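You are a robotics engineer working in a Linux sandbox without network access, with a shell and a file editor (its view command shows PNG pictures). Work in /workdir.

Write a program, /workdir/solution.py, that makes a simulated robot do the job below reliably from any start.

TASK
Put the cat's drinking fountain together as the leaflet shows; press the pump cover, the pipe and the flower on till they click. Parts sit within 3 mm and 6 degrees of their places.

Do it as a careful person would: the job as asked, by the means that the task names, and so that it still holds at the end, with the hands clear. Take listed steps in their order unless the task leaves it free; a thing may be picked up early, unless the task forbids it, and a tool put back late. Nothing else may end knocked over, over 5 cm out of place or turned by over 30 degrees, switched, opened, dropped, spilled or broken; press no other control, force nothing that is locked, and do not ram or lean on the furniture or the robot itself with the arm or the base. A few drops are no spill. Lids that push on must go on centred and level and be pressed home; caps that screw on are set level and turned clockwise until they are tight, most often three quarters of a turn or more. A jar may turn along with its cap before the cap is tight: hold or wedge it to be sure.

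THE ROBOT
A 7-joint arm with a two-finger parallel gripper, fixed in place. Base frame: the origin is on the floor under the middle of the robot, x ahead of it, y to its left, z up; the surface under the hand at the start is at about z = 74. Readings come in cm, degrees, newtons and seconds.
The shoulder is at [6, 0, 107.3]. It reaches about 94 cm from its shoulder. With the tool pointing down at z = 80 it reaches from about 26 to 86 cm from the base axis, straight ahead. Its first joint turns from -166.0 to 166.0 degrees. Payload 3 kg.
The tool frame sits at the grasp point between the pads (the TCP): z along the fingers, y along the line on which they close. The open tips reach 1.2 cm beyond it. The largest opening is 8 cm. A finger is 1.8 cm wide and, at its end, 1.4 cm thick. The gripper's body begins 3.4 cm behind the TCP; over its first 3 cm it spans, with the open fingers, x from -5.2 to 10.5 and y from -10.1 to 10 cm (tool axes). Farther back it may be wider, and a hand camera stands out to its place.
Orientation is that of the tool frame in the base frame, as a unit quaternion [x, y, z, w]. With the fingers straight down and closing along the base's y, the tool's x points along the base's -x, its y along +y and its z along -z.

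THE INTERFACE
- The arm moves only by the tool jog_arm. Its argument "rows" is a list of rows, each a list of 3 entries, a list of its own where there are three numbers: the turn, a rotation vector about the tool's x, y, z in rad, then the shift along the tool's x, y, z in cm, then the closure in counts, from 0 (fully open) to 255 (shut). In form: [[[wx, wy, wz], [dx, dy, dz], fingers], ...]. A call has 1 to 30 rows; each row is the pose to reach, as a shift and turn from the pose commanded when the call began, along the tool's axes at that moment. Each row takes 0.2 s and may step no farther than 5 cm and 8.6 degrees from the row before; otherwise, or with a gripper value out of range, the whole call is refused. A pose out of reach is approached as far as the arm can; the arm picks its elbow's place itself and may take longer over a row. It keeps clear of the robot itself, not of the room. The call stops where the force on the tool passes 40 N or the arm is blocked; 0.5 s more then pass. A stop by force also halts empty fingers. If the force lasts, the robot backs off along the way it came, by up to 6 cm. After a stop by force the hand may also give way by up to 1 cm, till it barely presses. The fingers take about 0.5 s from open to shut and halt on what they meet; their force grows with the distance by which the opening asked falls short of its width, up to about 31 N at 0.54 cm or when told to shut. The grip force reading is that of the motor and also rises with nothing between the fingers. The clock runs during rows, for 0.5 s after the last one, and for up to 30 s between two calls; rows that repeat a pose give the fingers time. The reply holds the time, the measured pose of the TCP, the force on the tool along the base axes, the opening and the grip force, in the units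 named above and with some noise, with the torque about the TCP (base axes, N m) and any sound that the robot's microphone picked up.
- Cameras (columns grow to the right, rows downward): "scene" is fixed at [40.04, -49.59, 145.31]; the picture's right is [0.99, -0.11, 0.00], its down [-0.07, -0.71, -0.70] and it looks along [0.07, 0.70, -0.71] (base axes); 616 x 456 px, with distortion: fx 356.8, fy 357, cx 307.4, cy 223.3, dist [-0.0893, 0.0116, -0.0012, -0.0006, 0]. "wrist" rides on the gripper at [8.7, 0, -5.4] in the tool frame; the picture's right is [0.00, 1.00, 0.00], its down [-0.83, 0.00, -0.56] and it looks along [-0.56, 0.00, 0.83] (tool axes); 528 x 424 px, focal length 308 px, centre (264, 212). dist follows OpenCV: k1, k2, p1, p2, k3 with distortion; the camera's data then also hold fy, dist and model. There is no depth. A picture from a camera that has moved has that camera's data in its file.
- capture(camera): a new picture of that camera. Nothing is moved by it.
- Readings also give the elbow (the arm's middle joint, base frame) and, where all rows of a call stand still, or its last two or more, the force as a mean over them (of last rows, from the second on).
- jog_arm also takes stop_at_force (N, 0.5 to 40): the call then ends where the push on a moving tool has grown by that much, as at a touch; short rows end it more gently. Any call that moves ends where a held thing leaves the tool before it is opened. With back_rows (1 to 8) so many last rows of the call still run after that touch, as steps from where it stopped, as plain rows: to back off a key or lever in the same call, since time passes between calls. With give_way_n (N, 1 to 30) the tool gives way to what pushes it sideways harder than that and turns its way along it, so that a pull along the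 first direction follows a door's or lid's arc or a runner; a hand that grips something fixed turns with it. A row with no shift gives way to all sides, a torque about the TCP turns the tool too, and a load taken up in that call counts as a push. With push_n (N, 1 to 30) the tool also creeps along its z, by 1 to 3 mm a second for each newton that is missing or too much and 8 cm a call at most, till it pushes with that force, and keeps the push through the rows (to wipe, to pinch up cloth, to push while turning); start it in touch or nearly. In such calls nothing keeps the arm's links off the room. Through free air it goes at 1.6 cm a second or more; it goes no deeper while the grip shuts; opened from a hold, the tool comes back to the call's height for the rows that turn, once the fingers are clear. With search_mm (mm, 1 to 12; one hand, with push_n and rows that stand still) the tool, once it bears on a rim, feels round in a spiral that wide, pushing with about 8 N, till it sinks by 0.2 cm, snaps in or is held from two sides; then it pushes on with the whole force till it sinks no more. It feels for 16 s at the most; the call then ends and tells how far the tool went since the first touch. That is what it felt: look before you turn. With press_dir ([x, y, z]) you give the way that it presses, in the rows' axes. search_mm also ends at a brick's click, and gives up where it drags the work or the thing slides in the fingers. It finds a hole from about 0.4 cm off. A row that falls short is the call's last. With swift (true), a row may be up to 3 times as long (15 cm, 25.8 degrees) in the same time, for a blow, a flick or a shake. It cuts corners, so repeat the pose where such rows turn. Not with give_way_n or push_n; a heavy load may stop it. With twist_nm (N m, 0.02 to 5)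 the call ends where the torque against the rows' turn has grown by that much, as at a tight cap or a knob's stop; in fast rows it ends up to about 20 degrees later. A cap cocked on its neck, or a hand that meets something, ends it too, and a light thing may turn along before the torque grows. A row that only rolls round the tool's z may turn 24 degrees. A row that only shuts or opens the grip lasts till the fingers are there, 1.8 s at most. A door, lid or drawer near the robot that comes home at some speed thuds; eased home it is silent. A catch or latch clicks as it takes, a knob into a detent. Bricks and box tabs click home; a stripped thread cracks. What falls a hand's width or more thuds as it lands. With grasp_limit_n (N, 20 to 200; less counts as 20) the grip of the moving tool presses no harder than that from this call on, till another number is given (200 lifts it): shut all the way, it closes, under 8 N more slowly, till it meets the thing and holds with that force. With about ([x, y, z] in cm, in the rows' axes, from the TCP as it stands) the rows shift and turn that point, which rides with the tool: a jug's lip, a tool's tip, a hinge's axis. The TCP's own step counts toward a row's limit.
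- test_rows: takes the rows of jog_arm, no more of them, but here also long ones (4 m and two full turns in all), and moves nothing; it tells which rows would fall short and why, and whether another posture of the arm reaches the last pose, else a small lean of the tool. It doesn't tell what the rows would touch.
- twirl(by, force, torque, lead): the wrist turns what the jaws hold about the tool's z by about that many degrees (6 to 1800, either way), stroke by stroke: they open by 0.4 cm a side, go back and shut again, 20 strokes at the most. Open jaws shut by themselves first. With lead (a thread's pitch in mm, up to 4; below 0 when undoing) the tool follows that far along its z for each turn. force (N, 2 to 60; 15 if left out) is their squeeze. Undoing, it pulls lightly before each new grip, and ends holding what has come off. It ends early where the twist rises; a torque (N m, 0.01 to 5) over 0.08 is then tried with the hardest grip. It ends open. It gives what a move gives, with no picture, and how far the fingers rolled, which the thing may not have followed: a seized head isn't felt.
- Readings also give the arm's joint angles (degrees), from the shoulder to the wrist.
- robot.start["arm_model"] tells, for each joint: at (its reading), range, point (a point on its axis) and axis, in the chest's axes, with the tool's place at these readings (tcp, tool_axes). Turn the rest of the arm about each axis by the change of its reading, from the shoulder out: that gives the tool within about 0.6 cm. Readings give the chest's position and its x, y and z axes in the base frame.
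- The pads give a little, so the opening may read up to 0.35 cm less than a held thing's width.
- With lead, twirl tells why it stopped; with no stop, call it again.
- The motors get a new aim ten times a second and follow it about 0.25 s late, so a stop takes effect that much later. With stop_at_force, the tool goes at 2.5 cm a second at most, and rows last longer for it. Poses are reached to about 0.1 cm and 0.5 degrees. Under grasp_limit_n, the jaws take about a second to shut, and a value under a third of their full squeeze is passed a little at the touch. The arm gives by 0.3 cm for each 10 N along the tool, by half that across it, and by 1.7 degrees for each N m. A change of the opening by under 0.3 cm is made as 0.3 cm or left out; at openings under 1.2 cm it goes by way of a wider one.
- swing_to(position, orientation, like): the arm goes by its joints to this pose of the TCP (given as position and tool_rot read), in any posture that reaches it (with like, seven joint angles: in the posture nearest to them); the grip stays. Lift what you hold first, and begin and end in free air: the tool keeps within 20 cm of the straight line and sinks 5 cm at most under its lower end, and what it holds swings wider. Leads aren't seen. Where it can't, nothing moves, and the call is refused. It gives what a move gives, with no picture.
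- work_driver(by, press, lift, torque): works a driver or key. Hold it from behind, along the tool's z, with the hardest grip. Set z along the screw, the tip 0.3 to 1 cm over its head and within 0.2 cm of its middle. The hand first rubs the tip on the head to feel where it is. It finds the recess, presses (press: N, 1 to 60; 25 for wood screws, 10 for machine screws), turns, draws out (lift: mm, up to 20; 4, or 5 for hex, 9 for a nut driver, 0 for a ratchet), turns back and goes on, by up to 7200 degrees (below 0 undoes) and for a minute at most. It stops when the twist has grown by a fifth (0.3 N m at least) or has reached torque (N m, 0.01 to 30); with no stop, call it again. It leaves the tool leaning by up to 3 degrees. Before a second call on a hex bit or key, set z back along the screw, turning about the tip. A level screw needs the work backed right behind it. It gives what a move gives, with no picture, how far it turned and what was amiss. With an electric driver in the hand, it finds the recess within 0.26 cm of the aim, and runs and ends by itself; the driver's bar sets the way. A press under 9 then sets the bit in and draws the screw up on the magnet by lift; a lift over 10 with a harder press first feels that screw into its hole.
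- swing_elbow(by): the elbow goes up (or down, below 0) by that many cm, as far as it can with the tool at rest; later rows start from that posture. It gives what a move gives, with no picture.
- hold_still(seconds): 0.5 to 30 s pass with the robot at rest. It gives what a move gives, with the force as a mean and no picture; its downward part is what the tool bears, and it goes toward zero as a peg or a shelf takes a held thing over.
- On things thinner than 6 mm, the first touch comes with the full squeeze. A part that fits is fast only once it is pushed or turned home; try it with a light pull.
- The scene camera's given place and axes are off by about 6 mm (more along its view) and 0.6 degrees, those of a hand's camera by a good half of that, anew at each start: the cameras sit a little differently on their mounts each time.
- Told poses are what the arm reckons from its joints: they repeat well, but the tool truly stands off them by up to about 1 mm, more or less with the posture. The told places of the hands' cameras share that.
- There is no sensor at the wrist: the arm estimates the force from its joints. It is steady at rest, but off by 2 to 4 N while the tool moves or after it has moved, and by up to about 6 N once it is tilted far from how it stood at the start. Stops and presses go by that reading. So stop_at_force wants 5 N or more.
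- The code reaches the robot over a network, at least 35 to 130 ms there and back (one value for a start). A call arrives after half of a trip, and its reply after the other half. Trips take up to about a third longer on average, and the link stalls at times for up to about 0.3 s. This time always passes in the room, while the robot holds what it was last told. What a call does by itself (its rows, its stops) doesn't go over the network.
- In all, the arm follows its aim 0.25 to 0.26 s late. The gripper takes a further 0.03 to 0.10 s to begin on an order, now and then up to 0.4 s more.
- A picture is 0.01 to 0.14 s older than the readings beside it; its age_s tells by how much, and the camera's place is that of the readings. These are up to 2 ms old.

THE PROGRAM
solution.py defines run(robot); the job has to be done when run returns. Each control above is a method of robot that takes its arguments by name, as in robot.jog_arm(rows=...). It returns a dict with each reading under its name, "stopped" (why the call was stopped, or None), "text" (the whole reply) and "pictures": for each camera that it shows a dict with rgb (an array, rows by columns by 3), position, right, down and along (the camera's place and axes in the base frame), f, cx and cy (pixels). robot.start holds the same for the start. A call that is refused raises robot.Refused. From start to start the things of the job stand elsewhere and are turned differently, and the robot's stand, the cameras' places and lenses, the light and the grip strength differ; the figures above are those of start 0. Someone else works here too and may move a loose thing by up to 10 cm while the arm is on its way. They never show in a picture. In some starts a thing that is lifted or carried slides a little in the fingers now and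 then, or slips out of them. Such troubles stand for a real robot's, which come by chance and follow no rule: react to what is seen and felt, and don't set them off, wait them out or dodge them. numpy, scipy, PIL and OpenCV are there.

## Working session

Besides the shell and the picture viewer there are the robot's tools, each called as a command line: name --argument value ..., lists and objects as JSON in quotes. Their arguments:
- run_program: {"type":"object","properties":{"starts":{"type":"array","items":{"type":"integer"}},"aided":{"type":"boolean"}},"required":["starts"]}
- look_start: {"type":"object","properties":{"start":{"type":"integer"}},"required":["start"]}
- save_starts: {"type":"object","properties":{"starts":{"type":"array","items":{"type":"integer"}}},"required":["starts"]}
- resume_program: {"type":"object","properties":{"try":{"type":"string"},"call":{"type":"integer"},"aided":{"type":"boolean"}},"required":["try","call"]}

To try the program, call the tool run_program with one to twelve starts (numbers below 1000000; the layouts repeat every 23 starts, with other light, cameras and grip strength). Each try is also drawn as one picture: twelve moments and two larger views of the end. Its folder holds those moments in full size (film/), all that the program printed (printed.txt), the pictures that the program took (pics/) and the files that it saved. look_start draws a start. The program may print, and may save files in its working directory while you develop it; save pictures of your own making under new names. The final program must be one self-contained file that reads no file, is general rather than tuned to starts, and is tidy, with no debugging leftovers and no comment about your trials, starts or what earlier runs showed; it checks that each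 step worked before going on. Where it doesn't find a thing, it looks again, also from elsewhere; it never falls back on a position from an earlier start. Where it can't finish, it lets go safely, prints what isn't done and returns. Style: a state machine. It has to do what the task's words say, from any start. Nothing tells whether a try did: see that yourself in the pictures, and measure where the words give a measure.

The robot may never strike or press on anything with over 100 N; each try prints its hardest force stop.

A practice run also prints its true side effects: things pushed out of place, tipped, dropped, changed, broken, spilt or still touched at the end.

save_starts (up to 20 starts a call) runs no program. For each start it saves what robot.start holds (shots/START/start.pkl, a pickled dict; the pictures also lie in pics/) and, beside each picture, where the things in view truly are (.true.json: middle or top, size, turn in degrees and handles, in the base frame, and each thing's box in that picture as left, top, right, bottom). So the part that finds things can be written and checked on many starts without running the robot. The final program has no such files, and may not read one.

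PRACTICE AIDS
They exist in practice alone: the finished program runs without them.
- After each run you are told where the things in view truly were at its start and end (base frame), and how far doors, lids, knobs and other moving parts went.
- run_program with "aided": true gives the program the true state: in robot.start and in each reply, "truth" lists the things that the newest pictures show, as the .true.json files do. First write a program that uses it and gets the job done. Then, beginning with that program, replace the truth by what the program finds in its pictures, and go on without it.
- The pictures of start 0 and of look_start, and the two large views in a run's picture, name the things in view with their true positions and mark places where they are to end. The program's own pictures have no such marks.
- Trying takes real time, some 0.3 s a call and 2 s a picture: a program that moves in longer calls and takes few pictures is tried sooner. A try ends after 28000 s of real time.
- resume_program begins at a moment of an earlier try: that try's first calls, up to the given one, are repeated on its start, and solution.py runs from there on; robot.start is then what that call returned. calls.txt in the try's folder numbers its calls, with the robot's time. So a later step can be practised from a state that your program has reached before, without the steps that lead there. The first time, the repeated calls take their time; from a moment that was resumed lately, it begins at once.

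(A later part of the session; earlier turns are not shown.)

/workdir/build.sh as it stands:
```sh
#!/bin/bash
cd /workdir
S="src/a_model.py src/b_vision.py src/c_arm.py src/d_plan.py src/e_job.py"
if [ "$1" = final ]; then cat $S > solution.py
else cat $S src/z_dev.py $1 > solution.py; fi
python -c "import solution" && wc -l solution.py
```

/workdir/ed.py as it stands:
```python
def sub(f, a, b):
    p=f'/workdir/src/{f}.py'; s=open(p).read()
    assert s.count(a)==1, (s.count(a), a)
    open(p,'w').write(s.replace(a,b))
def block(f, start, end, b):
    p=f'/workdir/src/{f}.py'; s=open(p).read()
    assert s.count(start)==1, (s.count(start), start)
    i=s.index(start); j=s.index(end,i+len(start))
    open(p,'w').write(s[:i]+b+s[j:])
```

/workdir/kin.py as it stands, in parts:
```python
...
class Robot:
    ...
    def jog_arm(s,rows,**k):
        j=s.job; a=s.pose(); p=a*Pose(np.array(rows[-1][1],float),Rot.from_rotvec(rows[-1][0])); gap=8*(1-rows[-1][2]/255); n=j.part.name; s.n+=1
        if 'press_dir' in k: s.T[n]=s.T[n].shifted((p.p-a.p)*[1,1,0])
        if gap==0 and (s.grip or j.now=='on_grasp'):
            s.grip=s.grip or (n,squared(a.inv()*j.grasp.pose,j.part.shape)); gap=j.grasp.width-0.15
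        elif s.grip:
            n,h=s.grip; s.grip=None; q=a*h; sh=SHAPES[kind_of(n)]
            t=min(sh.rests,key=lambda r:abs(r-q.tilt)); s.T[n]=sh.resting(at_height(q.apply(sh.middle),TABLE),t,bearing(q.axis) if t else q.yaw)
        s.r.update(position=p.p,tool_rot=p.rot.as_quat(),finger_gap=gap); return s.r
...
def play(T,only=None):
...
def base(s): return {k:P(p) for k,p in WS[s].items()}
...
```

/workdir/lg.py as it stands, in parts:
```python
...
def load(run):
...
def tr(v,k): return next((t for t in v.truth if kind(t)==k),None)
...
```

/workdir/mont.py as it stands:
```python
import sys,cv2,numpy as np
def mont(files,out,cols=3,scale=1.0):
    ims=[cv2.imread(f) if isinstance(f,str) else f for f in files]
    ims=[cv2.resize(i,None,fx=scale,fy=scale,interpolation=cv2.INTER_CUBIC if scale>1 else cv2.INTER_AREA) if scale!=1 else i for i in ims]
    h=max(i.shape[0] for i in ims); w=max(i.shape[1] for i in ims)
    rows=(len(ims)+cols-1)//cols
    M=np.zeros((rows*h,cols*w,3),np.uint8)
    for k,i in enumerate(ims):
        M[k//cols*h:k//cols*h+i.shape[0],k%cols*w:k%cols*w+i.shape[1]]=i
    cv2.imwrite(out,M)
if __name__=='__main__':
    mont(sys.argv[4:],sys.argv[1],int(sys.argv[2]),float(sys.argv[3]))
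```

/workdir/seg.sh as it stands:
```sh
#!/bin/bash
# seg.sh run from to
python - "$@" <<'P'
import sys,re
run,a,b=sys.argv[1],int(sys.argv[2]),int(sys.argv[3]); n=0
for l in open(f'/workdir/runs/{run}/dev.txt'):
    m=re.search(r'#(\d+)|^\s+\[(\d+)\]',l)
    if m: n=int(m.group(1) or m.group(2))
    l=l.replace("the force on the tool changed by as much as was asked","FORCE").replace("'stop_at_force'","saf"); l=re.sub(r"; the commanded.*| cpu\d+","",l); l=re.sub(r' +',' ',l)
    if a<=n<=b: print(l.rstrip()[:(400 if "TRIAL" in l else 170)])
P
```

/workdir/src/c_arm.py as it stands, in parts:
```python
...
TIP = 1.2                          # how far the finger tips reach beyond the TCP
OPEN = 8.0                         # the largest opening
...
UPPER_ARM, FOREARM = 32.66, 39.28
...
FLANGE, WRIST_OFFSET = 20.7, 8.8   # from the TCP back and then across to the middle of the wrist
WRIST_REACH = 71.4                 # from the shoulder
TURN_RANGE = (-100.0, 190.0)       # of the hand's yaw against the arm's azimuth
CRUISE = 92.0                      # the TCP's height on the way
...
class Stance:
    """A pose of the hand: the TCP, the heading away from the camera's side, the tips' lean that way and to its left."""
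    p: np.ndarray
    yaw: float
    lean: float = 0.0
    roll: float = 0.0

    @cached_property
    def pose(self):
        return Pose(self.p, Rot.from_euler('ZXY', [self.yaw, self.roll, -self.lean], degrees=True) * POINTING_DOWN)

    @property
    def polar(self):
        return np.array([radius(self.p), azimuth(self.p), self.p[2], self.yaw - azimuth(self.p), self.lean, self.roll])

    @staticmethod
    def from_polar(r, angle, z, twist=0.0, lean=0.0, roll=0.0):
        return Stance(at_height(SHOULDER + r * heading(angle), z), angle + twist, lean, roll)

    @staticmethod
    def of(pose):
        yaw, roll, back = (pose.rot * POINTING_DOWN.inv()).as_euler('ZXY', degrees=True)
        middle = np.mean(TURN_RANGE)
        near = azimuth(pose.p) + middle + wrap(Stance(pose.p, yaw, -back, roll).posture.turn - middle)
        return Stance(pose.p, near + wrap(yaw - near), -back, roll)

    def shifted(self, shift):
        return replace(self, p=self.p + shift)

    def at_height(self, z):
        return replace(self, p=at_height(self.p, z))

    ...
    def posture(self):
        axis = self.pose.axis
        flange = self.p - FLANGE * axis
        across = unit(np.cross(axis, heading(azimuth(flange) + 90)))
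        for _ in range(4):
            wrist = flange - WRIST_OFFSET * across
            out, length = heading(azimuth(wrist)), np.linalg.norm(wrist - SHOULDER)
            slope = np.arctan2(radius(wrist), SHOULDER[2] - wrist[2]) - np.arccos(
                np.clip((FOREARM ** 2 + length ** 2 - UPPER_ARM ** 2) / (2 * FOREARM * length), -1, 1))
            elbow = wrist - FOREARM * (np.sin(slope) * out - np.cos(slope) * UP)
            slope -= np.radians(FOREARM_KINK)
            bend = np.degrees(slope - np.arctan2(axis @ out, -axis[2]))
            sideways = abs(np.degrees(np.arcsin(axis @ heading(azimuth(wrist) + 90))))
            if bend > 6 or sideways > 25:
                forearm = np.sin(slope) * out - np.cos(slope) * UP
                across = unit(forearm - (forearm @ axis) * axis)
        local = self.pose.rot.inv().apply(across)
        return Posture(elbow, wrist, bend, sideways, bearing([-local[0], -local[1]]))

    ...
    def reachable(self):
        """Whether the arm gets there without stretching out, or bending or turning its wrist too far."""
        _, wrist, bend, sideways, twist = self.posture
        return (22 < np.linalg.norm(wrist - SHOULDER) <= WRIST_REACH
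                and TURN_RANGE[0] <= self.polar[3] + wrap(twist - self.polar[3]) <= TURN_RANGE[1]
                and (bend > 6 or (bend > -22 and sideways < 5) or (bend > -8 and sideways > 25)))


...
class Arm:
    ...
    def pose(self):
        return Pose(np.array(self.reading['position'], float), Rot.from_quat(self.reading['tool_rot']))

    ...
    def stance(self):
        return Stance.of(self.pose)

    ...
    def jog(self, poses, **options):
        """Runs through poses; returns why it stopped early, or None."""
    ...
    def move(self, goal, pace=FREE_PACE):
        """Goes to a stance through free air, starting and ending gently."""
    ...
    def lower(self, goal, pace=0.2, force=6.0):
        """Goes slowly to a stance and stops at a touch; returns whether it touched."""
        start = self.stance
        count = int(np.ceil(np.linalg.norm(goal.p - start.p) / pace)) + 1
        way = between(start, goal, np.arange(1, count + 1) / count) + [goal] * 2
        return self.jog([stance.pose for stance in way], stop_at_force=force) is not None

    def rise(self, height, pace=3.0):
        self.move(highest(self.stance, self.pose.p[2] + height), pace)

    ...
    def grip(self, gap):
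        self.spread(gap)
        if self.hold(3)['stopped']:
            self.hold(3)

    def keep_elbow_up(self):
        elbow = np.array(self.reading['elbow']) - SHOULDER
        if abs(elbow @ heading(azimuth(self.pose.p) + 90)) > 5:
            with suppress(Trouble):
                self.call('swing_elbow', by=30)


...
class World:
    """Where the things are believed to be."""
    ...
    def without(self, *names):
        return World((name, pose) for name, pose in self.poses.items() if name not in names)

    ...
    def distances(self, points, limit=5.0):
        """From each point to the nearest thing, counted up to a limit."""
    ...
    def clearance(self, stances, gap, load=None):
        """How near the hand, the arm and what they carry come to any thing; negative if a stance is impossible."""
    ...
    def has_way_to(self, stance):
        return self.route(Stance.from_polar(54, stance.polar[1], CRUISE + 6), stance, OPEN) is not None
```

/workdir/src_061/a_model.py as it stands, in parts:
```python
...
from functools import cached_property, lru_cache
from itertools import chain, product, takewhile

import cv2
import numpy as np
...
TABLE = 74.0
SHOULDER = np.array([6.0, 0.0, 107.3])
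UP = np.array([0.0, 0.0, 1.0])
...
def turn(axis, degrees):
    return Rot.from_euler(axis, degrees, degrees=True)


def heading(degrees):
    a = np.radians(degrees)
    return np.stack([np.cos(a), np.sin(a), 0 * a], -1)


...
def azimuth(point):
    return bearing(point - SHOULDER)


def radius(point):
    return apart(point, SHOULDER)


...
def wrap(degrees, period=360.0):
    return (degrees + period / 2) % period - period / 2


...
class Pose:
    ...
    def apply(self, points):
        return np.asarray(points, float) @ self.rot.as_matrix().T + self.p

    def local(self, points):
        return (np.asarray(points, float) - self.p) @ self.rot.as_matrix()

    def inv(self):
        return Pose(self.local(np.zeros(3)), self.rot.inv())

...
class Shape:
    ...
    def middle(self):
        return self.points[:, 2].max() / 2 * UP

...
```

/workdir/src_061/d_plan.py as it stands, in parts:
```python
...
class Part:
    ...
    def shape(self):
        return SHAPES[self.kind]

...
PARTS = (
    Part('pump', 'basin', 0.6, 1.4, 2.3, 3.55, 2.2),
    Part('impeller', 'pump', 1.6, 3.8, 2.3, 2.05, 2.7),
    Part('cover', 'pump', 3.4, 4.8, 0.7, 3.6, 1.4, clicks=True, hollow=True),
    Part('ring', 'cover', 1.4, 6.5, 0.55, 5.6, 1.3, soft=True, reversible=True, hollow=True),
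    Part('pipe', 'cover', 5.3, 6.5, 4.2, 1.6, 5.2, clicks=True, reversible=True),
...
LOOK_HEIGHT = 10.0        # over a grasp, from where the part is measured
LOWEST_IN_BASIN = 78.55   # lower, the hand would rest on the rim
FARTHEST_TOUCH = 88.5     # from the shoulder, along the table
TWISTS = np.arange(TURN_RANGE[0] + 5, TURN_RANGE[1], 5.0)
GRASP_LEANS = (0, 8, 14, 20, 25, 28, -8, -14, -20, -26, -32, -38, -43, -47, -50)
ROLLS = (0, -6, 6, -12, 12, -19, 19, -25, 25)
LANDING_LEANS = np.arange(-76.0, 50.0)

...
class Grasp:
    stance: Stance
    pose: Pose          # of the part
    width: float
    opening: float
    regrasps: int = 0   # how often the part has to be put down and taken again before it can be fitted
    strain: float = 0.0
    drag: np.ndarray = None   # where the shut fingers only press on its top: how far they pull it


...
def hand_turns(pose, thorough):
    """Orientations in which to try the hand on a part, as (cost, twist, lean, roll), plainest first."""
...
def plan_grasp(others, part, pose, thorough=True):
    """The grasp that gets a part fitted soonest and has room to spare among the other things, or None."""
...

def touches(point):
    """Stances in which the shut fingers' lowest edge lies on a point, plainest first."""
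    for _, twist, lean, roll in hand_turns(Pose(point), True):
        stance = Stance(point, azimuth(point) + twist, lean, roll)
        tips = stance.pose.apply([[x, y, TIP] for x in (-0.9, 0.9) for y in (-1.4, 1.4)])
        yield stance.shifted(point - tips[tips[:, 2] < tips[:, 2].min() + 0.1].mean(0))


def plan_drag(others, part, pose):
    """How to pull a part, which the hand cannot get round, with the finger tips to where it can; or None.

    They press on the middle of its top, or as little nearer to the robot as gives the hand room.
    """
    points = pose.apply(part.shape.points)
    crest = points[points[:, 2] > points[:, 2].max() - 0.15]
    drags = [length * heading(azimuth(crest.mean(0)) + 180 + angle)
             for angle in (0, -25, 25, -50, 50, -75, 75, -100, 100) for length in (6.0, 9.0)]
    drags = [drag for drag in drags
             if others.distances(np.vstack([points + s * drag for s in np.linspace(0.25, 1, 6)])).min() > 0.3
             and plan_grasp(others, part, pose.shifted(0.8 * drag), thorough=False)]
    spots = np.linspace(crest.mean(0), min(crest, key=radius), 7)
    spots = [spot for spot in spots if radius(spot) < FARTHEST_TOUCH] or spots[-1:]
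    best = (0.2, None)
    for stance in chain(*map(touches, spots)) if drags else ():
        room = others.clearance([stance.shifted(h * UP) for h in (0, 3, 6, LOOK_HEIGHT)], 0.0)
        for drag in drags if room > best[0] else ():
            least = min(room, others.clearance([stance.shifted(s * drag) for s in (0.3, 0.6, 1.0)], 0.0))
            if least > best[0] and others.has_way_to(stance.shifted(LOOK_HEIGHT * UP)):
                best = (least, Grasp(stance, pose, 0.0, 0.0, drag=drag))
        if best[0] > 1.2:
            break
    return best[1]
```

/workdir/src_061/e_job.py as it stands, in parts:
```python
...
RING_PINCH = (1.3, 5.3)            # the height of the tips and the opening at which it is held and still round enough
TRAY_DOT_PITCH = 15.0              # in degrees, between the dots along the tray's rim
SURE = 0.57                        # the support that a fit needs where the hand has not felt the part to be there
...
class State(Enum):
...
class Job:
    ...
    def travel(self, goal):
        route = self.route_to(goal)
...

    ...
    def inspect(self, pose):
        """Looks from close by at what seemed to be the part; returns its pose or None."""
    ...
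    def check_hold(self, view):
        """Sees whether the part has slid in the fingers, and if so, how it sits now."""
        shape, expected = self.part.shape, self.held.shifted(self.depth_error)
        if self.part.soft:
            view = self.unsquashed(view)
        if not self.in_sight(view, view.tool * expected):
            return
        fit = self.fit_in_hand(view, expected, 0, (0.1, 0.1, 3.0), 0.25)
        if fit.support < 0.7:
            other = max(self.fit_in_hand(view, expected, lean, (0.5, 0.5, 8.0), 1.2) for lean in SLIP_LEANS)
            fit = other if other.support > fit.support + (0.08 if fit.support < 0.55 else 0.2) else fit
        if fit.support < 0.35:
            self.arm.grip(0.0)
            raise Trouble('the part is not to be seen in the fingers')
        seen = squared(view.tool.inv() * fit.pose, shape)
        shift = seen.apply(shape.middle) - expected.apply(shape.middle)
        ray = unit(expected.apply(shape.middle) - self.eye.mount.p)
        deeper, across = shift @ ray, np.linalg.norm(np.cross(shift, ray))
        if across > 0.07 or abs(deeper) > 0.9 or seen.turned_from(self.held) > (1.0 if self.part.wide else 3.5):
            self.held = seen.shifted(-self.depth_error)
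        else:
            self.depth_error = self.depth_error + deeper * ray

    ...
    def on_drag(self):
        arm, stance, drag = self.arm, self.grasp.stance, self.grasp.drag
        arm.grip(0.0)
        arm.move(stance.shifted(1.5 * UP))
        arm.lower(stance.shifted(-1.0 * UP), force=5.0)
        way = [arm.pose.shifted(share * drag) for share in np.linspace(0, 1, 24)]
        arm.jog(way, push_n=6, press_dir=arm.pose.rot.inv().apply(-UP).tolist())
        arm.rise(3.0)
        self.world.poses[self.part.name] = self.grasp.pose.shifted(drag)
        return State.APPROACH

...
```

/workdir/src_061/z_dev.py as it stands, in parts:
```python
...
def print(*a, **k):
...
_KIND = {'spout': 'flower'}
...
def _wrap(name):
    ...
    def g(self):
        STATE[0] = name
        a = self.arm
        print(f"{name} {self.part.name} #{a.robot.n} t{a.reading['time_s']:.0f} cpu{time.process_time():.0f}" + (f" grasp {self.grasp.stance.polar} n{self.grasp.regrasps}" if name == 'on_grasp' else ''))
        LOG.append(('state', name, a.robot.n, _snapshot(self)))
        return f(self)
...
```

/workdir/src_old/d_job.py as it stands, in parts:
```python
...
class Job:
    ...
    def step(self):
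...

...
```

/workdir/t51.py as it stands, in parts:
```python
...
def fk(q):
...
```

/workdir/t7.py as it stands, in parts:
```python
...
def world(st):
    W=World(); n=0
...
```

```bash
cd /workdir && python - <<'E'
from ed import *
sub('a_model','from itertools import chain, product, takewhile\n','from itertools import chain, product, takewhile\nfrom typing import NamedTuple\n')
sub('c_arm','''        middle = np.mean(TURN_RANGE)
        near = azimuth(pose.p) + middle + wrap(Stance(pose.p, yaw, -back, roll).posture.turn - middle)
        return Stance(pose.p, near + wrap(yaw - near), -back, roll)
''','''        stance = Stance(pose.p, yaw, -back, roll)
        twist = stance.polar[3] + wrap(stance.posture.turn - stance.polar[3]) / 2
        return replace(stance, yaw=yaw - 360 * round((twist - np.mean(TURN_RANGE)) / 360))
''')
sub('c_arm','''    def of(pose):
''','''    def of(pose):
        """The stance of a pose, with its yaw counted the way round that the wrist can turn."""
''')
E
python kin.py base "range(21)" v | cut -d' ' -f1,4- > /tmp/base_new.txt; diff /tmp/base_old.txt /tmp/base_new.txt; cat > t52.py <<'E'
from t51 import *
for q in ([1,93,0,23,-88,33,-72],[1,93,0,24,-67,31,-90],[0,93,0,24,67,31,90],[0,85,0,40,55,35,90],[0,93,0,23,-67,27,-75]):
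    T,p=fk(q); s=Stance.of(T); print(s.polar.round(1),round(np.linalg.norm(s.posture[1]-SHOULDER),2),np.round(s.posture[2:]),'true',round(np.linalg.norm(p[4]-SHOULDER),2))
E
python t52.py
cat src/a_model.py src/b_vision.py src/c_arm.py > solution.py; cat >> solution.py <<'E'
def run(robot):
    np.set_printoptions(precision=1,suppress=True)
    arm=Arm(robot)
    for side in (1,-1):
        arm.move(Stance.from_polar(55,44,100,90*side)); arm.keep_elbow_up()
        arm.move(Stance.from_polar(78,44 if side>0 else 62,98,147*side,-60,0))
        s=Stance.from_polar(88,44 if side>0 else 62,88,147*side,-60,0)
        for want in (70.5,71.2,71.4,71.6,71.75,71.9):
            for _ in range(3): s=s.shifted((want-np.linalg.norm(s.posture.wrist-SHOULDER))*heading(azimuth(s.p)))
            try: arm.move(s)
            except Trouble as t: print(t)
            print(want,round(radius(s.p),2),(arm.stance.polar-s.polar).round(2).tolist(),np.array(arm.reading['joint angles']),arm.reading['ft_force'])
        arm.move(Stance.from_polar(78,44 if side>0 else 62,98,147*side,-60,0))
        arm.move(Stance.from_polar(55,44,100,90*side))
E
```

```text
13c13
< 12 True [] ['grasp impeller [80 35  8  0]', 'grasp filter 2 [ 88 170 -43   0]'] 2
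---
> 12 True [] ['grasp impeller [80 35  8  0]', 'grasp filter 2 [ 88 175 -43   0]'] 2
16,17c16,17
< 15 True [] ['drag pump [ 89 160 -32 -19]', 'grasp pump [ 88 175 -32   0]', 'grasp ring [ 87 165 -32   0]', 'grasp filter 1 [86 15 28  0]'] 4
< 16 True [] ['drag filter 1 [ 88  65  25 -25]', 'grasp filter 1 [82 45 14  0]'] 2
---
> 15 True [] ['drag pump [ 89 160 -32 -25]', 'grasp pump [ 88 180 -32   0]', 'grasp ring [ 87 165 -32   0]', 'grasp filter 1 [86 15 28  0]'] 4
> 16 True [] ['drag filter 1 [ 87  60  28 -25]', 'grasp filter 1 [82 40 14  0]'] 2
[ 89.2  -1.5  78.1 144.5 -67.3  -4.3] 72.11 [ 0. 33. 70.] true 71.89
[ 88.4  -0.9  76.1 144.1 -55.3  -3.7] 72.1 [13. 28. 89.] true 71.91
[  88.4    1.9   76.1 -144.1  -55.3    3.7] 72.1 [ 13.  28. -89.] true 71.91
[  85.     2.6   71.7 -134.8  -42.2    3.2] 71.46 [ 22.  28. -90.] true 71.45
[ 89.2  -0.9  77.6 137.8 -54.4 -18.9] 72.16 [10. 24. 74.] true 71.89
```

resume_program --try "060_start2998" --call 72

```text
start 2998: the program ran to its end; ended at 200 s after 21 calls; force stops 0; side effects: none; picture: runs/062_start2998/film.png
truly, at the start (base frame, cm): fountain basin middle [57.1, 14.1, 77.9], turned -84.0 degrees; fountain pump middle [68.8, 59.6, 75.6], turned 60.0 degrees; pump impeller middle [66.6, 48.5, 75.6], turned -128.0 degrees; foam ring middle [50.7, 61.3, 75.1], turned -53.0 degrees; filter tray middle [52.5, -7.5, 75.0], turned 12.0 degrees; carbon filter middle [67.0, -10.9, 74.7], turned -82.0 degrees; carbon filter middle [77.9, -8.8, 74.7], turned 58.0 degrees; drinking dish middle [52.9, 35.5, 75.4], turned -77.0 degrees; pump cover middle [76.3, -25.9, 75.5], turned 91.0 degrees; riser pipe middle [58.7, 52.9, 77.7], turned -76.0 degrees; flower spout middle [55.7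, -22.3, 75.2], turned -82.0 degrees
truly, at the end (base frame, cm): fountain basin middle [57.1, 14.1, 77.9], turned -84.0 degrees; fountain pump middle [77.5, 60.7, 75.6], turned 57.0 degrees; pump impeller middle [66.6, 48.5, 75.6], turned -128.0 degrees; foam ring middle [50.7, 61.3, 75.1], turned -53.0 degrees; filter tray middle [52.5, -7.5, 75.0], turned 12.0 degrees; carbon filter middle [67.0, -10.9, 74.7], turned -82.0 degrees; carbon filter middle [77.9, -8.8, 74.7], turned 58.0 degrees; drinking dish middle [52.9, 35.5, 75.4], turned -77.0 degrees; pump cover middle [76.3, -25.9, 75.5], turned 91.0 degrees; riser pipe middle [58.7, 52.9, 77.7], turned -76.0 degrees; flower spout middle [55.7, -22.3, 75.2], turned -82.0 degrees; drying stand middle [55.3, 52.0, 75.1], turned -166.0 degrees; leaflet middle [78.5, 23.2, 87.3], turned -79.0 degrees
70.5 89.06 [0.04, 0.07, 0.02, 0.1, 0.06, -0.06] [ 39.6  69.1  13.3  51.2 -92.4  34.8 -81.3] [-1.1, 1.8, -5.8]
71.2 90.3 [-0.01, -0.01, -0.01, 0.18, 0.06, -0.06] [ 39.9  74.1  14.8  43.1 -89.7  35.3 -86.7] [-1.3, 1.8, -4.0]
71.4 90.56 [-0.03, 0.0, -0.02, 0.16, 0.06, -0.06] [ 40.   75.3  15.2  41.1 -89.1  35.5 -88.1] [-2.0, 1.1, -5.3]
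71.6 90.79 [0.02, -0.05, 0.02, -0.31, -0.14, -0.07] [ 40.4  77.2  15.8  38.  -88.1  36.3 -89.9] [-1.0, 0.1, -6.1]
71.75 90.95 [-0.01, 0.04, 0.0, 0.12, -0.04, -0.05] [ 40.4  77.9  16.1  36.8 -87.8  35.9 -90.9] [-2.2, 0.9, -4.5]
71.9 91.09 [-0.04, -0.01, 0.0, 0.17, -0.04, -0.05] [ 40.5  78.8  16.4  35.4 -87.3  36.  -91.8] [-1.4, 0.9, -4.0]
70.5 89.06 [0.02, 0.02, 0.09, 0.1, -0.28, 0.07] [44.7 71.7 31.9 54.5 45.7 18.6 89.2] [-1.7, -1.8, -1.1]
71.2 90.3 [0.02, 0.02, -0.05, -0.18, -0.07, -0.11] [48.  75.4 28.7 46.3 43.  21.5 94.5] [-1.6, 0.0, -2.3]
71.4 90.56 [-0.04, 0.01, -0.01, -0.18, -0.07, -0.11] [48.5 76.2 28.2 44.7 42.6 22.2 95.3] [-2.4, 0.4, -2.7]
71.6 90.79 [0.0, -0.03, 0.02, 0.21, 0.17, 0.27] [49.4 77.4 27.1 41.9 41.4 23.8 96.8] [-2.1, -1.1, -2.3]
71.75 90.95 [0.04, 0.01, -0.02, 0.19, -0.07, -0.08] [49.9 78.6 27.  39.7 41.1 24.5 97.6] [-1.9, -0.9, -2.0]
71.9 91.09 [-0.0, 0.01, -0.04, -0.35, -0.14, -0.11] [50.3 78.9 26.8 39.2 41.  24.2 98.2] [-1.7, 0.0, -2.9]
```

```bash
cd /workdir && python - <<'E'
from ed import *
sub('c_arm','        for _ in range(4):\n            wrist = flange','        for _ in range(3):\n            wrist = flange')
sub('c_arm','WRIST_REACH = 71.4                 # from the shoulder\n','WRIST_REACH = 71.4                 # from the shoulder, with the elbow still a little bent\nFULL_STRETCH = UPPER_ARM + FOREARM\n')
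sub('c_arm','''    roll: float = 0.0

    @cached_property
    def pose''','''    roll: float = 0.0
    reach: float = WRIST_REACH   # how far the arm may stretch for it

    @cached_property
    def pose''')
sub('c_arm','<= WRIST_REACH\n','<= self.reach\n')
sub('c_arm','without stretching out, or bending or turning its wrist too far','without stretching, bending its wrist or turning it too far')
s=open('src/d_plan.py').read()
i=s.index('def touches'); j=s.index('def plan_drag')
s=s[:i]+'''def touch(point, gap, twist, lean, roll):
    """The stance in which the lowest edge of the shut fingers, or of the farther open one, lies on a point."""
    stance = Stance(point, azimuth(point) + twist, lean, roll, FULL_STRETCH if gap else WRIST_REACH)
    faces = -np.sign(twist) * (gap / 2 + np.array([0, 1.4])) if gap else (-1.4, 1.4)
    tips = stance.pose.apply([[x, y, TIP] for x in (-0.9, 0.9) for y in faces])
    return stance.shifted(point - tips[tips[:, 2] < tips[:, 2].min() + 0.1].mean(0))


def touches(spots):
    """Stances and openings for pressing on one of some spots: with both fingers, else with one at arm's length."""
    for spot in spots:
        if radius(spot) < FARTHEST_TOUCH:
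            yield from ((touch(spot, 0.0, *turns), 0.0) for _, *turns in hand_turns(Pose(spot), True))
    for spot, turns in product(spots, STRETCHED_TURNS):
        yield touch(spot, OPEN, *turns), OPEN


'''+s[j:]
open('src/d_plan.py','w').write(s)
sub('d_plan','''    spots = np.linspace(crest.mean(0), min(crest, key=radius), 7)
    spots = [spot for spot in spots if radius(spot) < FARTHEST_TOUCH] or spots[-1:]
''','')
sub('d_plan','for stance in chain(*map(touches, spots)) if drags','for stance, gap in touches(np.linspace(crest.mean(0), min(crest, key=radius), 7)) if drags')
sub('d_plan','(0, 3, 6, LOOK_HEIGHT)], 0.0)','(0, 3, 6, LOOK_HEIGHT)], gap)')
sub('d_plan','(0.3, 0.6, 1.0)], 0.0))','(0.3, 0.6, 1.0)], gap))')
sub('d_plan','Grasp(stance, pose, 0.0, 0.0, drag=drag)','Grasp(stance, pose, 0.0, gap, drag=drag)')
sub('d_plan','FARTHEST_TOUCH = 88.5     # from the shoulder, along the table\n','FARTHEST_TOUCH = 88.5     # of the shut fingers: from the shoulder, along the table\n')
sub('d_plan','LANDING_LEANS =','''STRETCHED_TURNS = tuple((side * twist, lean, side * roll) for twist in (147, 140, 154, 132)
                        for lean in (-58, -52, -64) for roll in (0, 5) for side in (1, -1))
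LANDING_LEANS =''')
sub('e_job','''        arm.grip(0.0)
        arm.move(stance.shifted(1.5 * UP))''','''        arm.grip(self.grasp.opening)
        arm.move(stance.shifted(1.5 * UP))''')
E
python t52.py; python kin.py base "range(21)" v | cut -d' ' -f1,4- > /tmp/base_new.txt; diff /tmp/base_old.txt /tmp/base_new.txt; cat > t53.py <<'E'
from kin import *
T=base(8); T['pump']=Pose(np.array([77.5,60.7,74])); t=time.time(); print(play(T,0),time.time()-t)
T=base(15); T['ring']=Pose(at_height(SHOULDER+94*heading(azimuth(T['ring'].p)),74)); t=time.time(); print(play(T,3),time.time()-t)
E
python t53.py; sed -i "s/if name == 'on_grasp' else/if name in ('on_grasp', 'on_drag') else/" src/z_dev.py; ./build.sh
```

```text
[ 89.2  -1.5  78.1 144.5 -67.3  -4.3] 71.89 [-2. 33. 65.] true 71.89
[ 88.4  -0.9  76.1 144.1 -55.3  -3.7] 71.89 [10. 28. 84.] true 71.91
[  88.4    1.9   76.1 -144.1  -55.3    3.7] 71.89 [ 10.  28. -84.] true 71.91
[  85.     2.6   71.7 -134.8  -42.2    3.2] 71.46 [ 22.  28. -90.] true 71.45
[ 89.2  -0.9  77.6 137.8 -54.4 -18.9] 71.88 [ 7. 25. 67.] true 71.89
(False, ['pump: the hand cannot get at the part'], []) 41.91297459602356
(True, [], ['drag ring [ 89 150 -52   5]', 'grasp ring [86  0 25  0]']) 5.226199626922607
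2223 solution.py
```

```bash
cd /workdir && cat > t54.py <<'E'
from kin import *
T=base(8); pose=T['pump']=Pose(np.array([77.5,60.7,74])); part=PARTS[0]; others=World(T).without('pump')
print('leaflet frame',T['leaflet'].local(pose.p),'imp',radius(T['impeller'].p),azimuth(T['impeller'].p),'pipe',radius(T['pipe'].p),azimuth(T['pipe'].p),'pump',radius(pose.p),azimuth(pose.p))
points = pose.apply(part.shape.points); crest = points[points[:, 2] > points[:, 2].max() - 0.15]
for angle in (0,-25,25,-50,50):
  for length in (6,9):
    d=length*heading(azimuth(pose.p)+180+angle)
    g=plan_grasp(others,part,pose.shifted(.8*d),thorough=False); g2=plan_grasp(others,part,pose.shifted(d)) if length==9 and abs(angle)<30 else None
    print(angle,length,round(radius(pose.p+.8*d),1),g and g.stance.polar,g2 and g2.stance.polar)
for spot in np.linspace(crest.mean(0), min(crest, key=radius), 7)[3:]:
    R=[]
    for t in STRETCHED_TURNS:
        s=touch(spot,OPEN,*t); R.append((round(others.clearance([s.shifted(h*UP) for h in (0,3,6,10)],OPEN),1),round(float(np.linalg.norm(s.posture.wrist-SHOULDER)),2),t))
    print(round(radius(spot),2),sorted(R,key=lambda a:(-a[0],a[1]))[:4])
E
python t54.py
```

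```text
leaflet frame [-37.    15.82   0.  ] imp 77.6183612298018 38.67133657979228 pipe 74.67061001491818 45.108514604178886 pump 93.79093772854604 40.329627089107476
0 6 89.0 None None
0 9 86.6 [ 86.39  40.42  76.52 144.91 -38.     0.  ] [ 84.66  40.41  76.56 139.92 -26.     0.  ]
-25 6 89.5 None None
-25 9 87.3 [ 87.11  42.34  76.54 174.99 -32.     0.  ] [85.55 42.85 76.56 10.02 25.    0.  ]
25 6 89.5 None None
25 9 87.3 [ 87.07  38.45  76.46 144.88 -50.     0.  ] [ 85.52  37.94  76.46 124.84 -50.    -6.  ]
-50 6 90.8 None None
-50 9 89.3 None None
50 6 90.8 None None
50 9 89.3 None None
93.2 [(-1.0, 72.26, (147, -64, 5)), (-1.0, 72.26, (-147, -64, -5)), (-1.0, 72.45, (140, -64, 5)), (-1.0, 72.45, (-140, -64, -5))]
93.0 [(-1.0, 72.07, (147, -64, 5)), (-1.0, 72.07, (-147, -64, -5)), (-1.0, 72.26, (140, -64, 5)), (-1.0, 72.26, (-140, -64, -5))]
92.81 [(0.1, 71.88, (147, -64, 5)), (-0.5, 71.88, (-147, -64, -5)), (-1.0, 72.07, (140, -64, 5)), (-1.0, 72.07, (-140, -64, -5))]
92.61 [(0.5, 71.92, (147, -58, 5)), (0.1, 71.88, (140, -64, 5)), (-0.1, 71.69, (147, -64, 5)), (-0.4, 71.88, (-140, -64, -5))]
```

```bash
cd /workdir && python - <<'E'
from ed import *
s=open('src/d_plan.py').read()
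i=s.index('def touch(')
s=s[:i]+'''def pulled(spot, gap, turns, shift):
    """The stance in which the lowest edge of the shut fingers, or of the farther open one, has pulled a spot so far.

    The open hand lies flat at arm's length, and straightens up as it comes nearer.
    """
    twist, lean, roll = turns * (1 - (gap > 0) * np.linalg.norm(shift) * STRAIGHTENING)
    stance = Stance(spot, azimuth(spot) + twist, lean, roll, FULL_STRETCH if gap else WRIST_REACH)
    faces = -np.sign(twist) * (gap / 2 + np.array([0, 1.4])) if gap else (-1.4, 1.4)
    tips = stance.pose.apply([[x, y, TIP] for x in (-0.9, 0.9) for y in faces])
    return stance.shifted(spot + shift - tips[tips[:, 2] < tips[:, 2].min() + 0.1].mean(0))


def touches(spots):
    """Ways to press on one of some spots, as (spot, gap, turns): with both fingers, else with one at arm's length."""
    for spot in spots:
        if radius(spot) < FARTHEST_TOUCH:
            yield from ((spot, 0.0, turns) for _, *turns in hand_turns(Pose(spot), True))
    yield from product(spots, [OPEN], STRETCHED_TURNS)


def plan_drag(others, part, pose):
    """How to pull a part, which the hand cannot get round, with the finger tips to where it can; or None.

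    They press on the middle of its top, or as little nearer to the robot as gives the hand room.
    """
    points = pose.apply(part.shape.points)
    crest = points[points[:, 2] > points[:, 2].max() - 0.15]
    shifts = [length * heading(azimuth(crest.mean(0)) + 180 + angle)
              for angle in (0, -25, 25, -50, 50, -75, 75, -100, 100) for length in (6.0, 9.0)]
    shifts = [shift for shift in shifts
              if others.distances(np.vstack([points + s * shift for s in np.linspace(0.25, 1, 6)])).min() > 0.3
              and plan_grasp(others, part, pose.shifted(0.8 * shift), thorough=False)]
    best = (0.2, None)
    for spot, gap, turns in touches(np.linspace(crest.mean(0), min(crest, key=radius), 7)) if shifts else ():
        stance = pulled(spot, gap, turns, np.zeros(3))
        room = others.clearance([stance.shifted(h * UP) for h in (0, 3, 6, LOOK_HEIGHT)], gap)
        for shift in shifts if room > best[0] else ():
            drag = [pulled(spot, gap, turns, share * shift) for share in np.linspace(0, 1, 25)]
            least = min(room, others.clearance(drag[4::4], gap))
            if least > best[0] and others.has_way_to(stance.shifted(LOOK_HEIGHT * UP)):
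                best = (least, Grasp(stance, pose, 0.0, gap, drag=drag))
        if best[0] > 1.2:
            break
    return best[1]
'''
open('src/d_plan.py','w').write(s)
sub('d_plan','    drag: np.ndarray = None   # where the shut fingers only press on its top: how far they pull it','    drag: list = None   # where the fingers only press on its top: the stances by which they pull it')
sub('d_plan','LANDING_LEANS =','''STRAIGHTENING = np.array([0.011, 0.038, 0.0])   # the share of these turns that is given up per cm of a pull
LANDING_LEANS =''')
sub('e_job','''        way = [arm.pose.shifted(share * drag) for share in np.linspace(0, 1, 24)]''','''        way = [step.pose.shifted(arm.pose.p - stance.p) for step in drag]''')
sub('e_job','self.grasp.pose.shifted(drag)','self.grasp.pose.shifted((drag[-1].p - stance.p) * [1, 1, 0])')
E
python t53.py; python kin.py base "range(21)" v | cut -d' ' -f1,4- > /tmp/base_new.txt; diff /tmp/base_old.txt /tmp/base_new.txt; ./build.sh
```

```text
(True, [], ['drag pump [ 89 150 -58   5]', 'grasp pump [85 10 20  0]']) 5.652264356613159
(True, [], ['drag ring [ 89 150 -58   5]', 'grasp ring [85  0 25  0]']) 4.673170566558838
2229 solution.py
```

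```bash
cd /workdir && cat > xfirst.py <<'E'
_nx = Job.on_next
Job.on_next = lambda self: State.FINISH if self.placed else _nx(self)
E
./build.sh xfirst.py
```

```text
2231 solution.py
```

resume_program --try "060_start2998" --call 72 --aided true

```text
start 2998: the program ran to its end; ended at 508 s after 158 calls; force stops 0; side effects: none; picture: runs/063_start2998/film.png
truly, at the start (base frame, cm): fountain basin middle [57.1, 14.1, 77.9], turned -84.0 degrees; fountain pump middle [68.8, 59.6, 75.6], turned 60.0 degrees; pump impeller middle [66.6, 48.5, 75.6], turned -128.0 degrees; foam ring middle [50.7, 61.3, 75.1], turned -53.0 degrees; filter tray middle [52.5, -7.5, 75.0], turned 12.0 degrees; carbon filter middle [67.0, -10.9, 74.7], turned -82.0 degrees; carbon filter middle [77.9, -8.8, 74.7], turned 58.0 degrees; drinking dish middle [52.9, 35.5, 75.4], turned -77.0 degrees; pump cover middle [76.3, -25.9, 75.5], turned 91.0 degrees; riser pipe middle [58.7, 52.9, 77.7], turned -76.0 degrees; flower spout middle [55.7, -22.3, 75.2], turned -82.0 degrees
truly, at the end (base frame, cm): fountain basin middle [57.1, 14.1, 77.9], turned -84.0 degrees; fountain pump middle [77.9, 61.5, 75.6], turned 33.0 degrees; pump impeller middle [64.0, 49.6, 74.9], turned -119.0 degrees; foam ring middle [50.7, 61.3, 75.1], turned -53.0 degrees; filter tray middle [52.5, -7.5, 75.0], turned 12.0 degrees; carbon filter middle [67.0, -10.9, 74.7], turned -82.0 degrees; carbon filter middle [77.9, -8.8, 74.7], turned 58.0 degrees; drinking dish middle [52.9, 35.5, 75.4], turned -77.0 degrees; pump cover middle [76.3, -25.9, 75.5], turned 91.0 degrees; riser pipe middle [57.0, 53.0, 77.7], turned -87.0 degrees; flower spout middle [55.7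, -22.3, 75.2], turned -82.0 degrees; drying stand middle [53.6, 52.0, 75.1], turned -164.0 degrees; leaflet middle [78.5, 23.2, 87.3], turned -79.0 degrees
#40 pump: the hand cannot get at the part | #110 pump: the hand cannot get at the part | #114 pump: the hand cannot get at the part | #118 pump: the hand cannot get at the part | #122 pump: the hand cannot get at the part | #144 pump: the hand cannot get at the part | #149 pump: the hand cannot get at the part | #153 pump: the hand cannot get at the part | #157 pump: the part cannot be taken upright | #158 Not done: pump, impeller, cover, ring, pipe, tray, filter 1, filter 2, dish, flower
```

```bash
cd /workdir && ./seg.sh 063_start2998 26 112 | grep -v "^on_approach\|^on_search\|recognise" | cut -c1-140 | head -40; cat > t48.py <<'E'
from lg import *
L,V=load('063_start2998')
for n,v in V.items():
    if 26<n<112: print(n,[(k,t['centre'],t['tilt']) for k in('pump','impeller','stand') if (t:=tr(v,k))])
E
python t48.py | cut -c1-130; ls runs/063_start2998/film
```

```text
on_calibrate pump #27 t194
 #36 t226 {'by': 30} [52.67, 34.97, 85.03] F[-0.7, 0.2, -2.9] gap 8.0 0.1 ['out of reach, approached as far as the arm can: row 1']
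 [40] basin_shift basin sup 0.93 d [-0. -0.04 -0. ] tilt 0.0 tool [ 3.45 -0.05 14.02] err [ 0. -0.04 -0. ] ttilt 0
on_next pump #40 t234
pump: the hand cannot get at the part
on_recover pump #40 t234
 [46] on_find pump sup 0.83 d [-0.01 0. -0. ] tilt 0.0 tool [-7.88 -0.05 20.77] err [ 0.02 -0.08 -0.03] ttilt 0
 [52] on_find pump sup 0.74 d [ 0.02 -0.02 0. ] tilt 0.0 tool [-11.4 -6.93 9.1 ] err [ 0.04 -0.1 -0.03] ttilt 0
on_drag pump #52 t265 grasp [ 89.36 37.76 79.01 149.66 -58. 5. ] n0
 #55 t271 {saf: 5.0} [76.58, 54.59, 78.65] F[-2.3, 1.2, -4.2] gap 8.0 0.0 ["stopped in row 12: FORCE
 #56 t273 {'push_n': 6, 'press_dir': [-0.8437788437788437, -0.08785408785408785, 0.5294515294515293]} [75.71, 54.63, 78.51] F[-0.9, -1.4, 7.
 [64] on_find pump sup 0.00 d [0.02 0.73 0. ] tilt 0.0 tool [ 3.74 0.46 12.07] err [-8.67 -1.54 -0.02] ttilt 0
 [71] on_find pump sup 0.73 d [0.09 0.04 0. ] tilt 0.0 tool [-10.57 -7.09 9.95] err [ 0.05 -0.15 -0.03] ttilt 0
on_drag pump #71 t311 grasp [ 88.48 38.18 79.06 142.46 -52. 5. ] n0
 #74 t317 {saf: 5.0} [75.48, 54.66, 78.89] F[-0.9, 2.0, -4.0] gap 8.0 0.1 ["stopped in row 14: FORCE
 #75 t323 {'push_n': 6, 'press_dir': [-0.7821765744579164, -0.08477365761377115, 0.6172626939513383]} [69.31, 53.09, 75.83] F[7.5, 3.4, 4.5]
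 [79] on_find pump sup 0.00 d [-0.47 -0.11 -0. ] tilt 0.0 tool [-6.86 -0.1 10.55] err [-7.24 -2.32 -0.03] ttilt 0
 [87] on_find pump sup 0.83 d [ 0.01 -0.01 -0. ] tilt 0.0 tool [-7.88 -0.03 20.79] err [-0.05 -0.09 -0.03] ttilt 0
 #93 t366 {'by': 30} [76.26, 55.12, 89.03] F[-2.3, 1.3, -5.0] gap 8.0 0.0 ['out of reach, approached as far as the arm can: row 1']
 [94] on_find pump sup 0.69 d [ 0.03 -0. 0. ] tilt 0.0 tool [-11.42 -7.09 9.05] err [-0.02 -0.09 -0.03] ttilt 0
on_drag pump #94 t366 grasp [ 89.27 38.13 79.01 149.66 -58. 5. ] n0
 #97 t372 {saf: 5.0} [76.31, 55.19, 78.96] F[-4.3, 2.3, -3.6] gap 8.0 0.0 ["stopped in row 11: FORCE
 #98 t377 {'push_n': 6, 'press_dir': [-0.8446207809556568, -0.0783635367380323, 0.5295988033292405]} [66.71, 52.84, 75.89] F[5.8, 2.9, 4.7] 
 [106] on_find pump sup 0.00 d [0.73 1.03 0. ] tilt 0.0 tool [ 3.1 -0.14 12.34] err [-9.61 -1.81 -0.02] ttilt 0
 [110] on_find pump sup 0.83 d [-0.02 -0.02 -0. ] tilt 0.0 tool [-8.12 -0.1 20.62] err [-0.06 -0.12 -0.03] ttilt 0
pump: the hand cannot get at the part
on_recover pump #110 t400
27 [('pump', [77.5, 60.7, 75.6], 0), ('impeller', [66.6, 48.5, 75.6], 0)]
30 [('pump', [77.5, 60.7, 75.6], 0), ('impeller', [66.6, 48.5, 75.6], 0), ('stand', [55.3, 52.0, 75.1], 0)]
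32 [('pump', [77.5, 60.7, 75.6], 0), ('impeller', [66.6, 48.5, 75.6], 0), ('stand', [55.3, 52.0, 75.1], 0)]
34 [('pump', [77.5, 60.7, 75.6], 0), ('impeller', [66.6, 48.5, 75.6], 0), ('stand', [55.3, 52.0, 75.1], 0)]
37 [('pump', [77.5, 60.7, 75.6], 0), ('impeller', [66.6, 48.5, 75.6], 0), ('stand', [55.3, 52.0, 75.1], 0)]
40 [('pump', [77.5, 60.7, 75.6], 0), ('impeller', [66.6, 48.5, 75.6], 0), ('stand', [55.3, 52.0, 75.1], 0)]
45 [('pump', [77.5, 60.7, 75.6], 0), ('impeller', [66.6, 48.5, 75.6], 0), ('stand', [55.3, 52.0, 75.1], 0)]
46 [('pump', [77.5, 60.7, 75.6], 0), ('impeller', [66.6, 48.5, 75.6], 0), ('stand', [55.3, 52.0, 75.1], 0)]
52 [('pump', [77.5, 60.7, 75.6], 0), ('impeller', [66.6, 48.5, 75.6], 0), ('stand', [55.3, 52.0, 75.1], 0)]
64 [('pump', [76.7, 60.6, 75.6], 0), ('impeller', [66.6, 48.5, 75.6], 0), ('stand', [55.3, 52.0, 75.1], 0)]
71 [('pump', [76.7, 60.6, 75.6], 0), ('impeller', [66.6, 48.5, 75.6], 0), ('stand', [55.3, 52.0, 75.1], 0)]
79 [('pump', [77.1, 61.1, 75.6], 0), ('impeller', [65.3, 48.7, 75.6], 0), ('stand', [55.3, 52.0, 75.1], 0)]
85 [('pump', [77.1, 61.1, 75.6], 0), ('impeller', [65.3, 48.7, 75.6], 0), ('stand', [55.3, 52.0, 75.1], 0)]
87 [('pump', [77.1, 61.1, 75.6], 0), ('impeller', [65.3, 48.7, 75.6], 0), ('stand', [55.3, 52.0, 75.1], 0)]
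94 [('pump', [77.1, 61.1, 75.6], 0), ('impeller', [65.3, 48.7, 75.6], 0), ('stand', [55.3, 52.0, 75.1], 0)]
106 [('pump', [77.9, 61.5, 75.6], 0), ('impeller', [64.0, 49.6, 74.9], 80), ('stand', [53.6, 52.0, 75.1], 0)]
108 [('pump', [77.9, 61.5, 75.6], 0), ('impeller', [64.0, 49.6, 74.9], 80), ('stand', [53.6, 52.0, 75.1], 0)]
110 [('pump', [77.9, 61.5, 75.6], 0), ('impeller', [64.0, 49.6, 74.9], 80), ('stand', [53.6, 52.0, 75.1], 0)]
00_142s.png
01_158s.png
02_180s.png
03_211s.png
04_240s.png
05_267s.png
06_298s.png
07_331s.png
08_372s.png
09_414s.png
10_462s.png
11_508s.png
```

```bash
cd /workdir && grep -E "#(56|75|98) " runs/063_start2998/dev.txt | cut -c110-420; grep -h "press_dir" runs/04[5-9]*/dev.txt runs/050*/dev.txt -B1 | sed -e "s/'press_dir': \[[^]]*\]//" | cut -c1-150 | head -14
```

```text
71, 54.63, 78.51] F[-0.9, -1.4, 7.5] gap 7.94 0.2 ['out of reach, approached as far as the arm can: row 5 (row 5: joint 2 at its end (1 is at the shoulder); short by 0.4 cm and 1.0 degrees)']
31, 53.09, 75.83] F[7.5, 3.4, 4.5] gap 8.0 0.1 []
1, 52.84, 75.89] F[5.8, 2.9, 4.7] gap 8.0 0.1 []
    #512 t815 {'stop_at_force': 5.0} [74.24, -53.26, 77.36] F[-1.0, 1.2, 2.6] gap 0.0 33.9 ["stopped in row 12: the force on the tool changed by as mu
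    #513 t820 {'push_n': 6, } [68.42, -51.79, 77.34] F[2.2, 0.5, 5.0] gap 0.0 34.2 []
--
    #443 t769 {'stop_at_force': 5.0} [74.03, -53.43, 77.42] F[0.6, -1.6, 2.6] gap 0.0 15.0 ["stopped in row 11: the force on the tool changed by as mu
    #444 t774 {'push_n': 6, } [69.32, -49.77, 77.43] F[3.5, -1.7, 4.4] gap 0.0 14.8 []
--
    #245 t404 {'stop_at_force': 5.0} [74.25, -53.23, 77.38] F[2.1, -0.5, 2.0] gap 0.0 20.2 ["stopped in row 12: the force on the tool changed by as mu
    #246 t409 {'push_n': 6, } [68.46, -51.8, 77.35] F[4.3, -0.2, 5.9] gap 0.0 20.3 []
--
    #45 t114 {'stop_at_force': 5.0} [56.36, 73.24, 78.77] F[0.5, 0.3, -1.6] gap 0.0 23.3 ["stopped in row 13: the force on the tool changed by as much
    #46 t120 {'push_n': 6, } [60.19, 68.75, 78.68] F[0.3, 1.5, 6.6] gap 0.0 23.1 []
--
    #251 t431 {'stop_at_force': 5.0} [85.86, 36.64, 77.11] F[0.2, 0.8, 2.4] gap 0.0 33.9 ["stopped in row 10: the force on the tool changed by as much
    #252 t436 {'push_n': 6, } [84.33, 31.03, 77.1] F[1.2, 1.4, 5.7] gap 0.0 34.1 []
```

```bash
cd /workdir && python - <<'E'
from ed import *
sub('c_arm','WRIST_REACH = 71.4                 # from the shoulder, with the elbow still a little bent\nFULL_STRETCH = UPPER_ARM + FOREARM\n','WRIST_REACH = 71.4                 # from the shoulder, with the elbow still a little bent\n')
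sub('c_arm','    reach: float = WRIST_REACH   # how far the arm may stretch for it\n','')
sub('c_arm','<= self.reach\n','<= WRIST_REACH\n')
sub('d_plan',', roll, FULL_STRETCH if gap else WRIST_REACH)',', roll)')
sub('d_plan','''    for spot in spots:
        if radius(spot) < FARTHEST_TOUCH:
            yield from ((spot, 0.0, turns) for _, *turns in hand_turns(Pose(spot), True))
    yield from product(spots, [OPEN], STRETCHED_TURNS)
''','''    for spot in spots:
        if radius(spot) < FARTHEST_TOUCH:
            yield from ((spot, 0.0, turns) for _, *turns in hand_turns(Pose(spot), True))
    yield from product(spots, [OPEN], STRETCHED_TURNS)
''')
sub('d_plan','''    best = (0.2, None)
    for spot, gap, turns in touches(np.linspace(crest.mean(0), min(crest, key=radius), 7)) if shifts else ():
''','''    middle, *nearer = np.linspace(crest.mean(0), min(crest, key=radius), 7)
    tipping = min(map(radius, points)) + 0.3 * (middle[2] - TABLE)
    best = (0.2, None)
    for spot, gap, turns in touches([middle] + [p for p in nearer if radius(p) > tipping]) if shifts else ():
''')
sub('d_plan','    They press on the middle of its top, or as little nearer to the robot as gives the hand room.','    They press on the middle of its top, or as little nearer to the robot as gives the hand room and does not tip it.')
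sub('e_job','''        way = [step.pose.shifted(arm.pose.p - stance.p) for step in drag]
        arm.jog(way, push_n=6, press_dir=arm.pose.rot.inv().apply(-UP).tolist())
''','''        pressed = (arm.pose.p[2] - stance.p[2] - DRAG_PRESS) * UP
        arm.jog([step.pose.shifted(pressed) for step in [drag[0], *drag]], stop_at_force=25)
''')
sub('e_job','TRAY_DOT_PITCH =','DRAG_PRESS = 0.18                  # how far beyond the first touch the fingers aim while they pull a part\nTRAY_DOT_PITCH =')
E
sed -i "s/if 'press_dir' in k:/if k.get('stop_at_force')==25:/" kin.py
cat > xfar.py <<'E'
# practice only: slides some parts outwards, then fetches each till it could be grasped
def _far(self):
    arm = self.arm
    todo = [(n, r) for n, r in (('pump', 92.3), ('ring', 93.3), ('filter 1', 92.6), ('filter 2', 92.6), ('cover', 92.0), ('flower', 92.0)) if 81 < radius(self.world.poses[n].p)]
    for name, r in todo:
        self.part = part = next(p for p in PARTS if p.name == name)
        pose = self.inspect(self.world.poses[name]); others = self.world.without(name)
        out = heading(azimuth(pose.p)); shift = (radius(pose.p) - r) * out; goal = pose.shifted(-shift)
        pts = goal.apply(part.shape.points); crest = pts[pts[:, 2] > pts[:, 2].max() - .15]; best = (0.6, None)
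        for spot in np.linspace(crest.mean(0), min(crest, key=radius), 7)[5 * (name == 'ring'):6]:
            for t in STRETCHED_TURNS:
                way = [pulled(spot, OPEN, t, s * shift) for s in np.linspace(1, 0, 25)]
                room = others.clearance(way[::3], OPEN)
                if room > best[0] and others.has_way_to(way[0].shifted(8 * UP)): best = (room, way)
            if best[1]: break
        if not best[1]: print('TRIAL no setup', name); continue
        way = best[1]; arm.grip(OPEN); self.travel(way[0].shifted(8 * UP)); arm.move(way[0].shifted(1.5 * UP)); arm.lower(way[0].shifted(-UP), force=5.0)
        arm.jog([s.pose.shifted(arm.pose.p - way[0].p) for s in way], push_n=3, press_dir=arm.pose.rot.inv().apply(-UP).tolist()); arm.rise(8)
        self.world.poses[name] = goal; self.world.poses[name] = self.inspect(goal) or goal
        def say(w): print('TRIAL', name, w, [(round(radius(np.array(t['centre'])), 1), t['tilt']) for t in arm.robot.truth if _KIND.get(t['name'].split()[-1], t['name'].split()[-1]) == part.kind])
        say('set out'); state = State.APPROACH; self.approaches = 8
        try:
            while state is not State.GRASP: state = getattr(self, 'on_' + state.name.lower())()
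            say('graspable')
        except Trouble as t: say(str(t)); arm.rise(8)
    return State.FINISH
Job.on_next = _far
E
python kin.py base "range(21)" v | cut -d' ' -f1,4- > /tmp/base_new.txt; diff /tmp/base_old.txt /tmp/base_new.txt; ./build.sh xfar.py
```

```text
2257 solution.py
```

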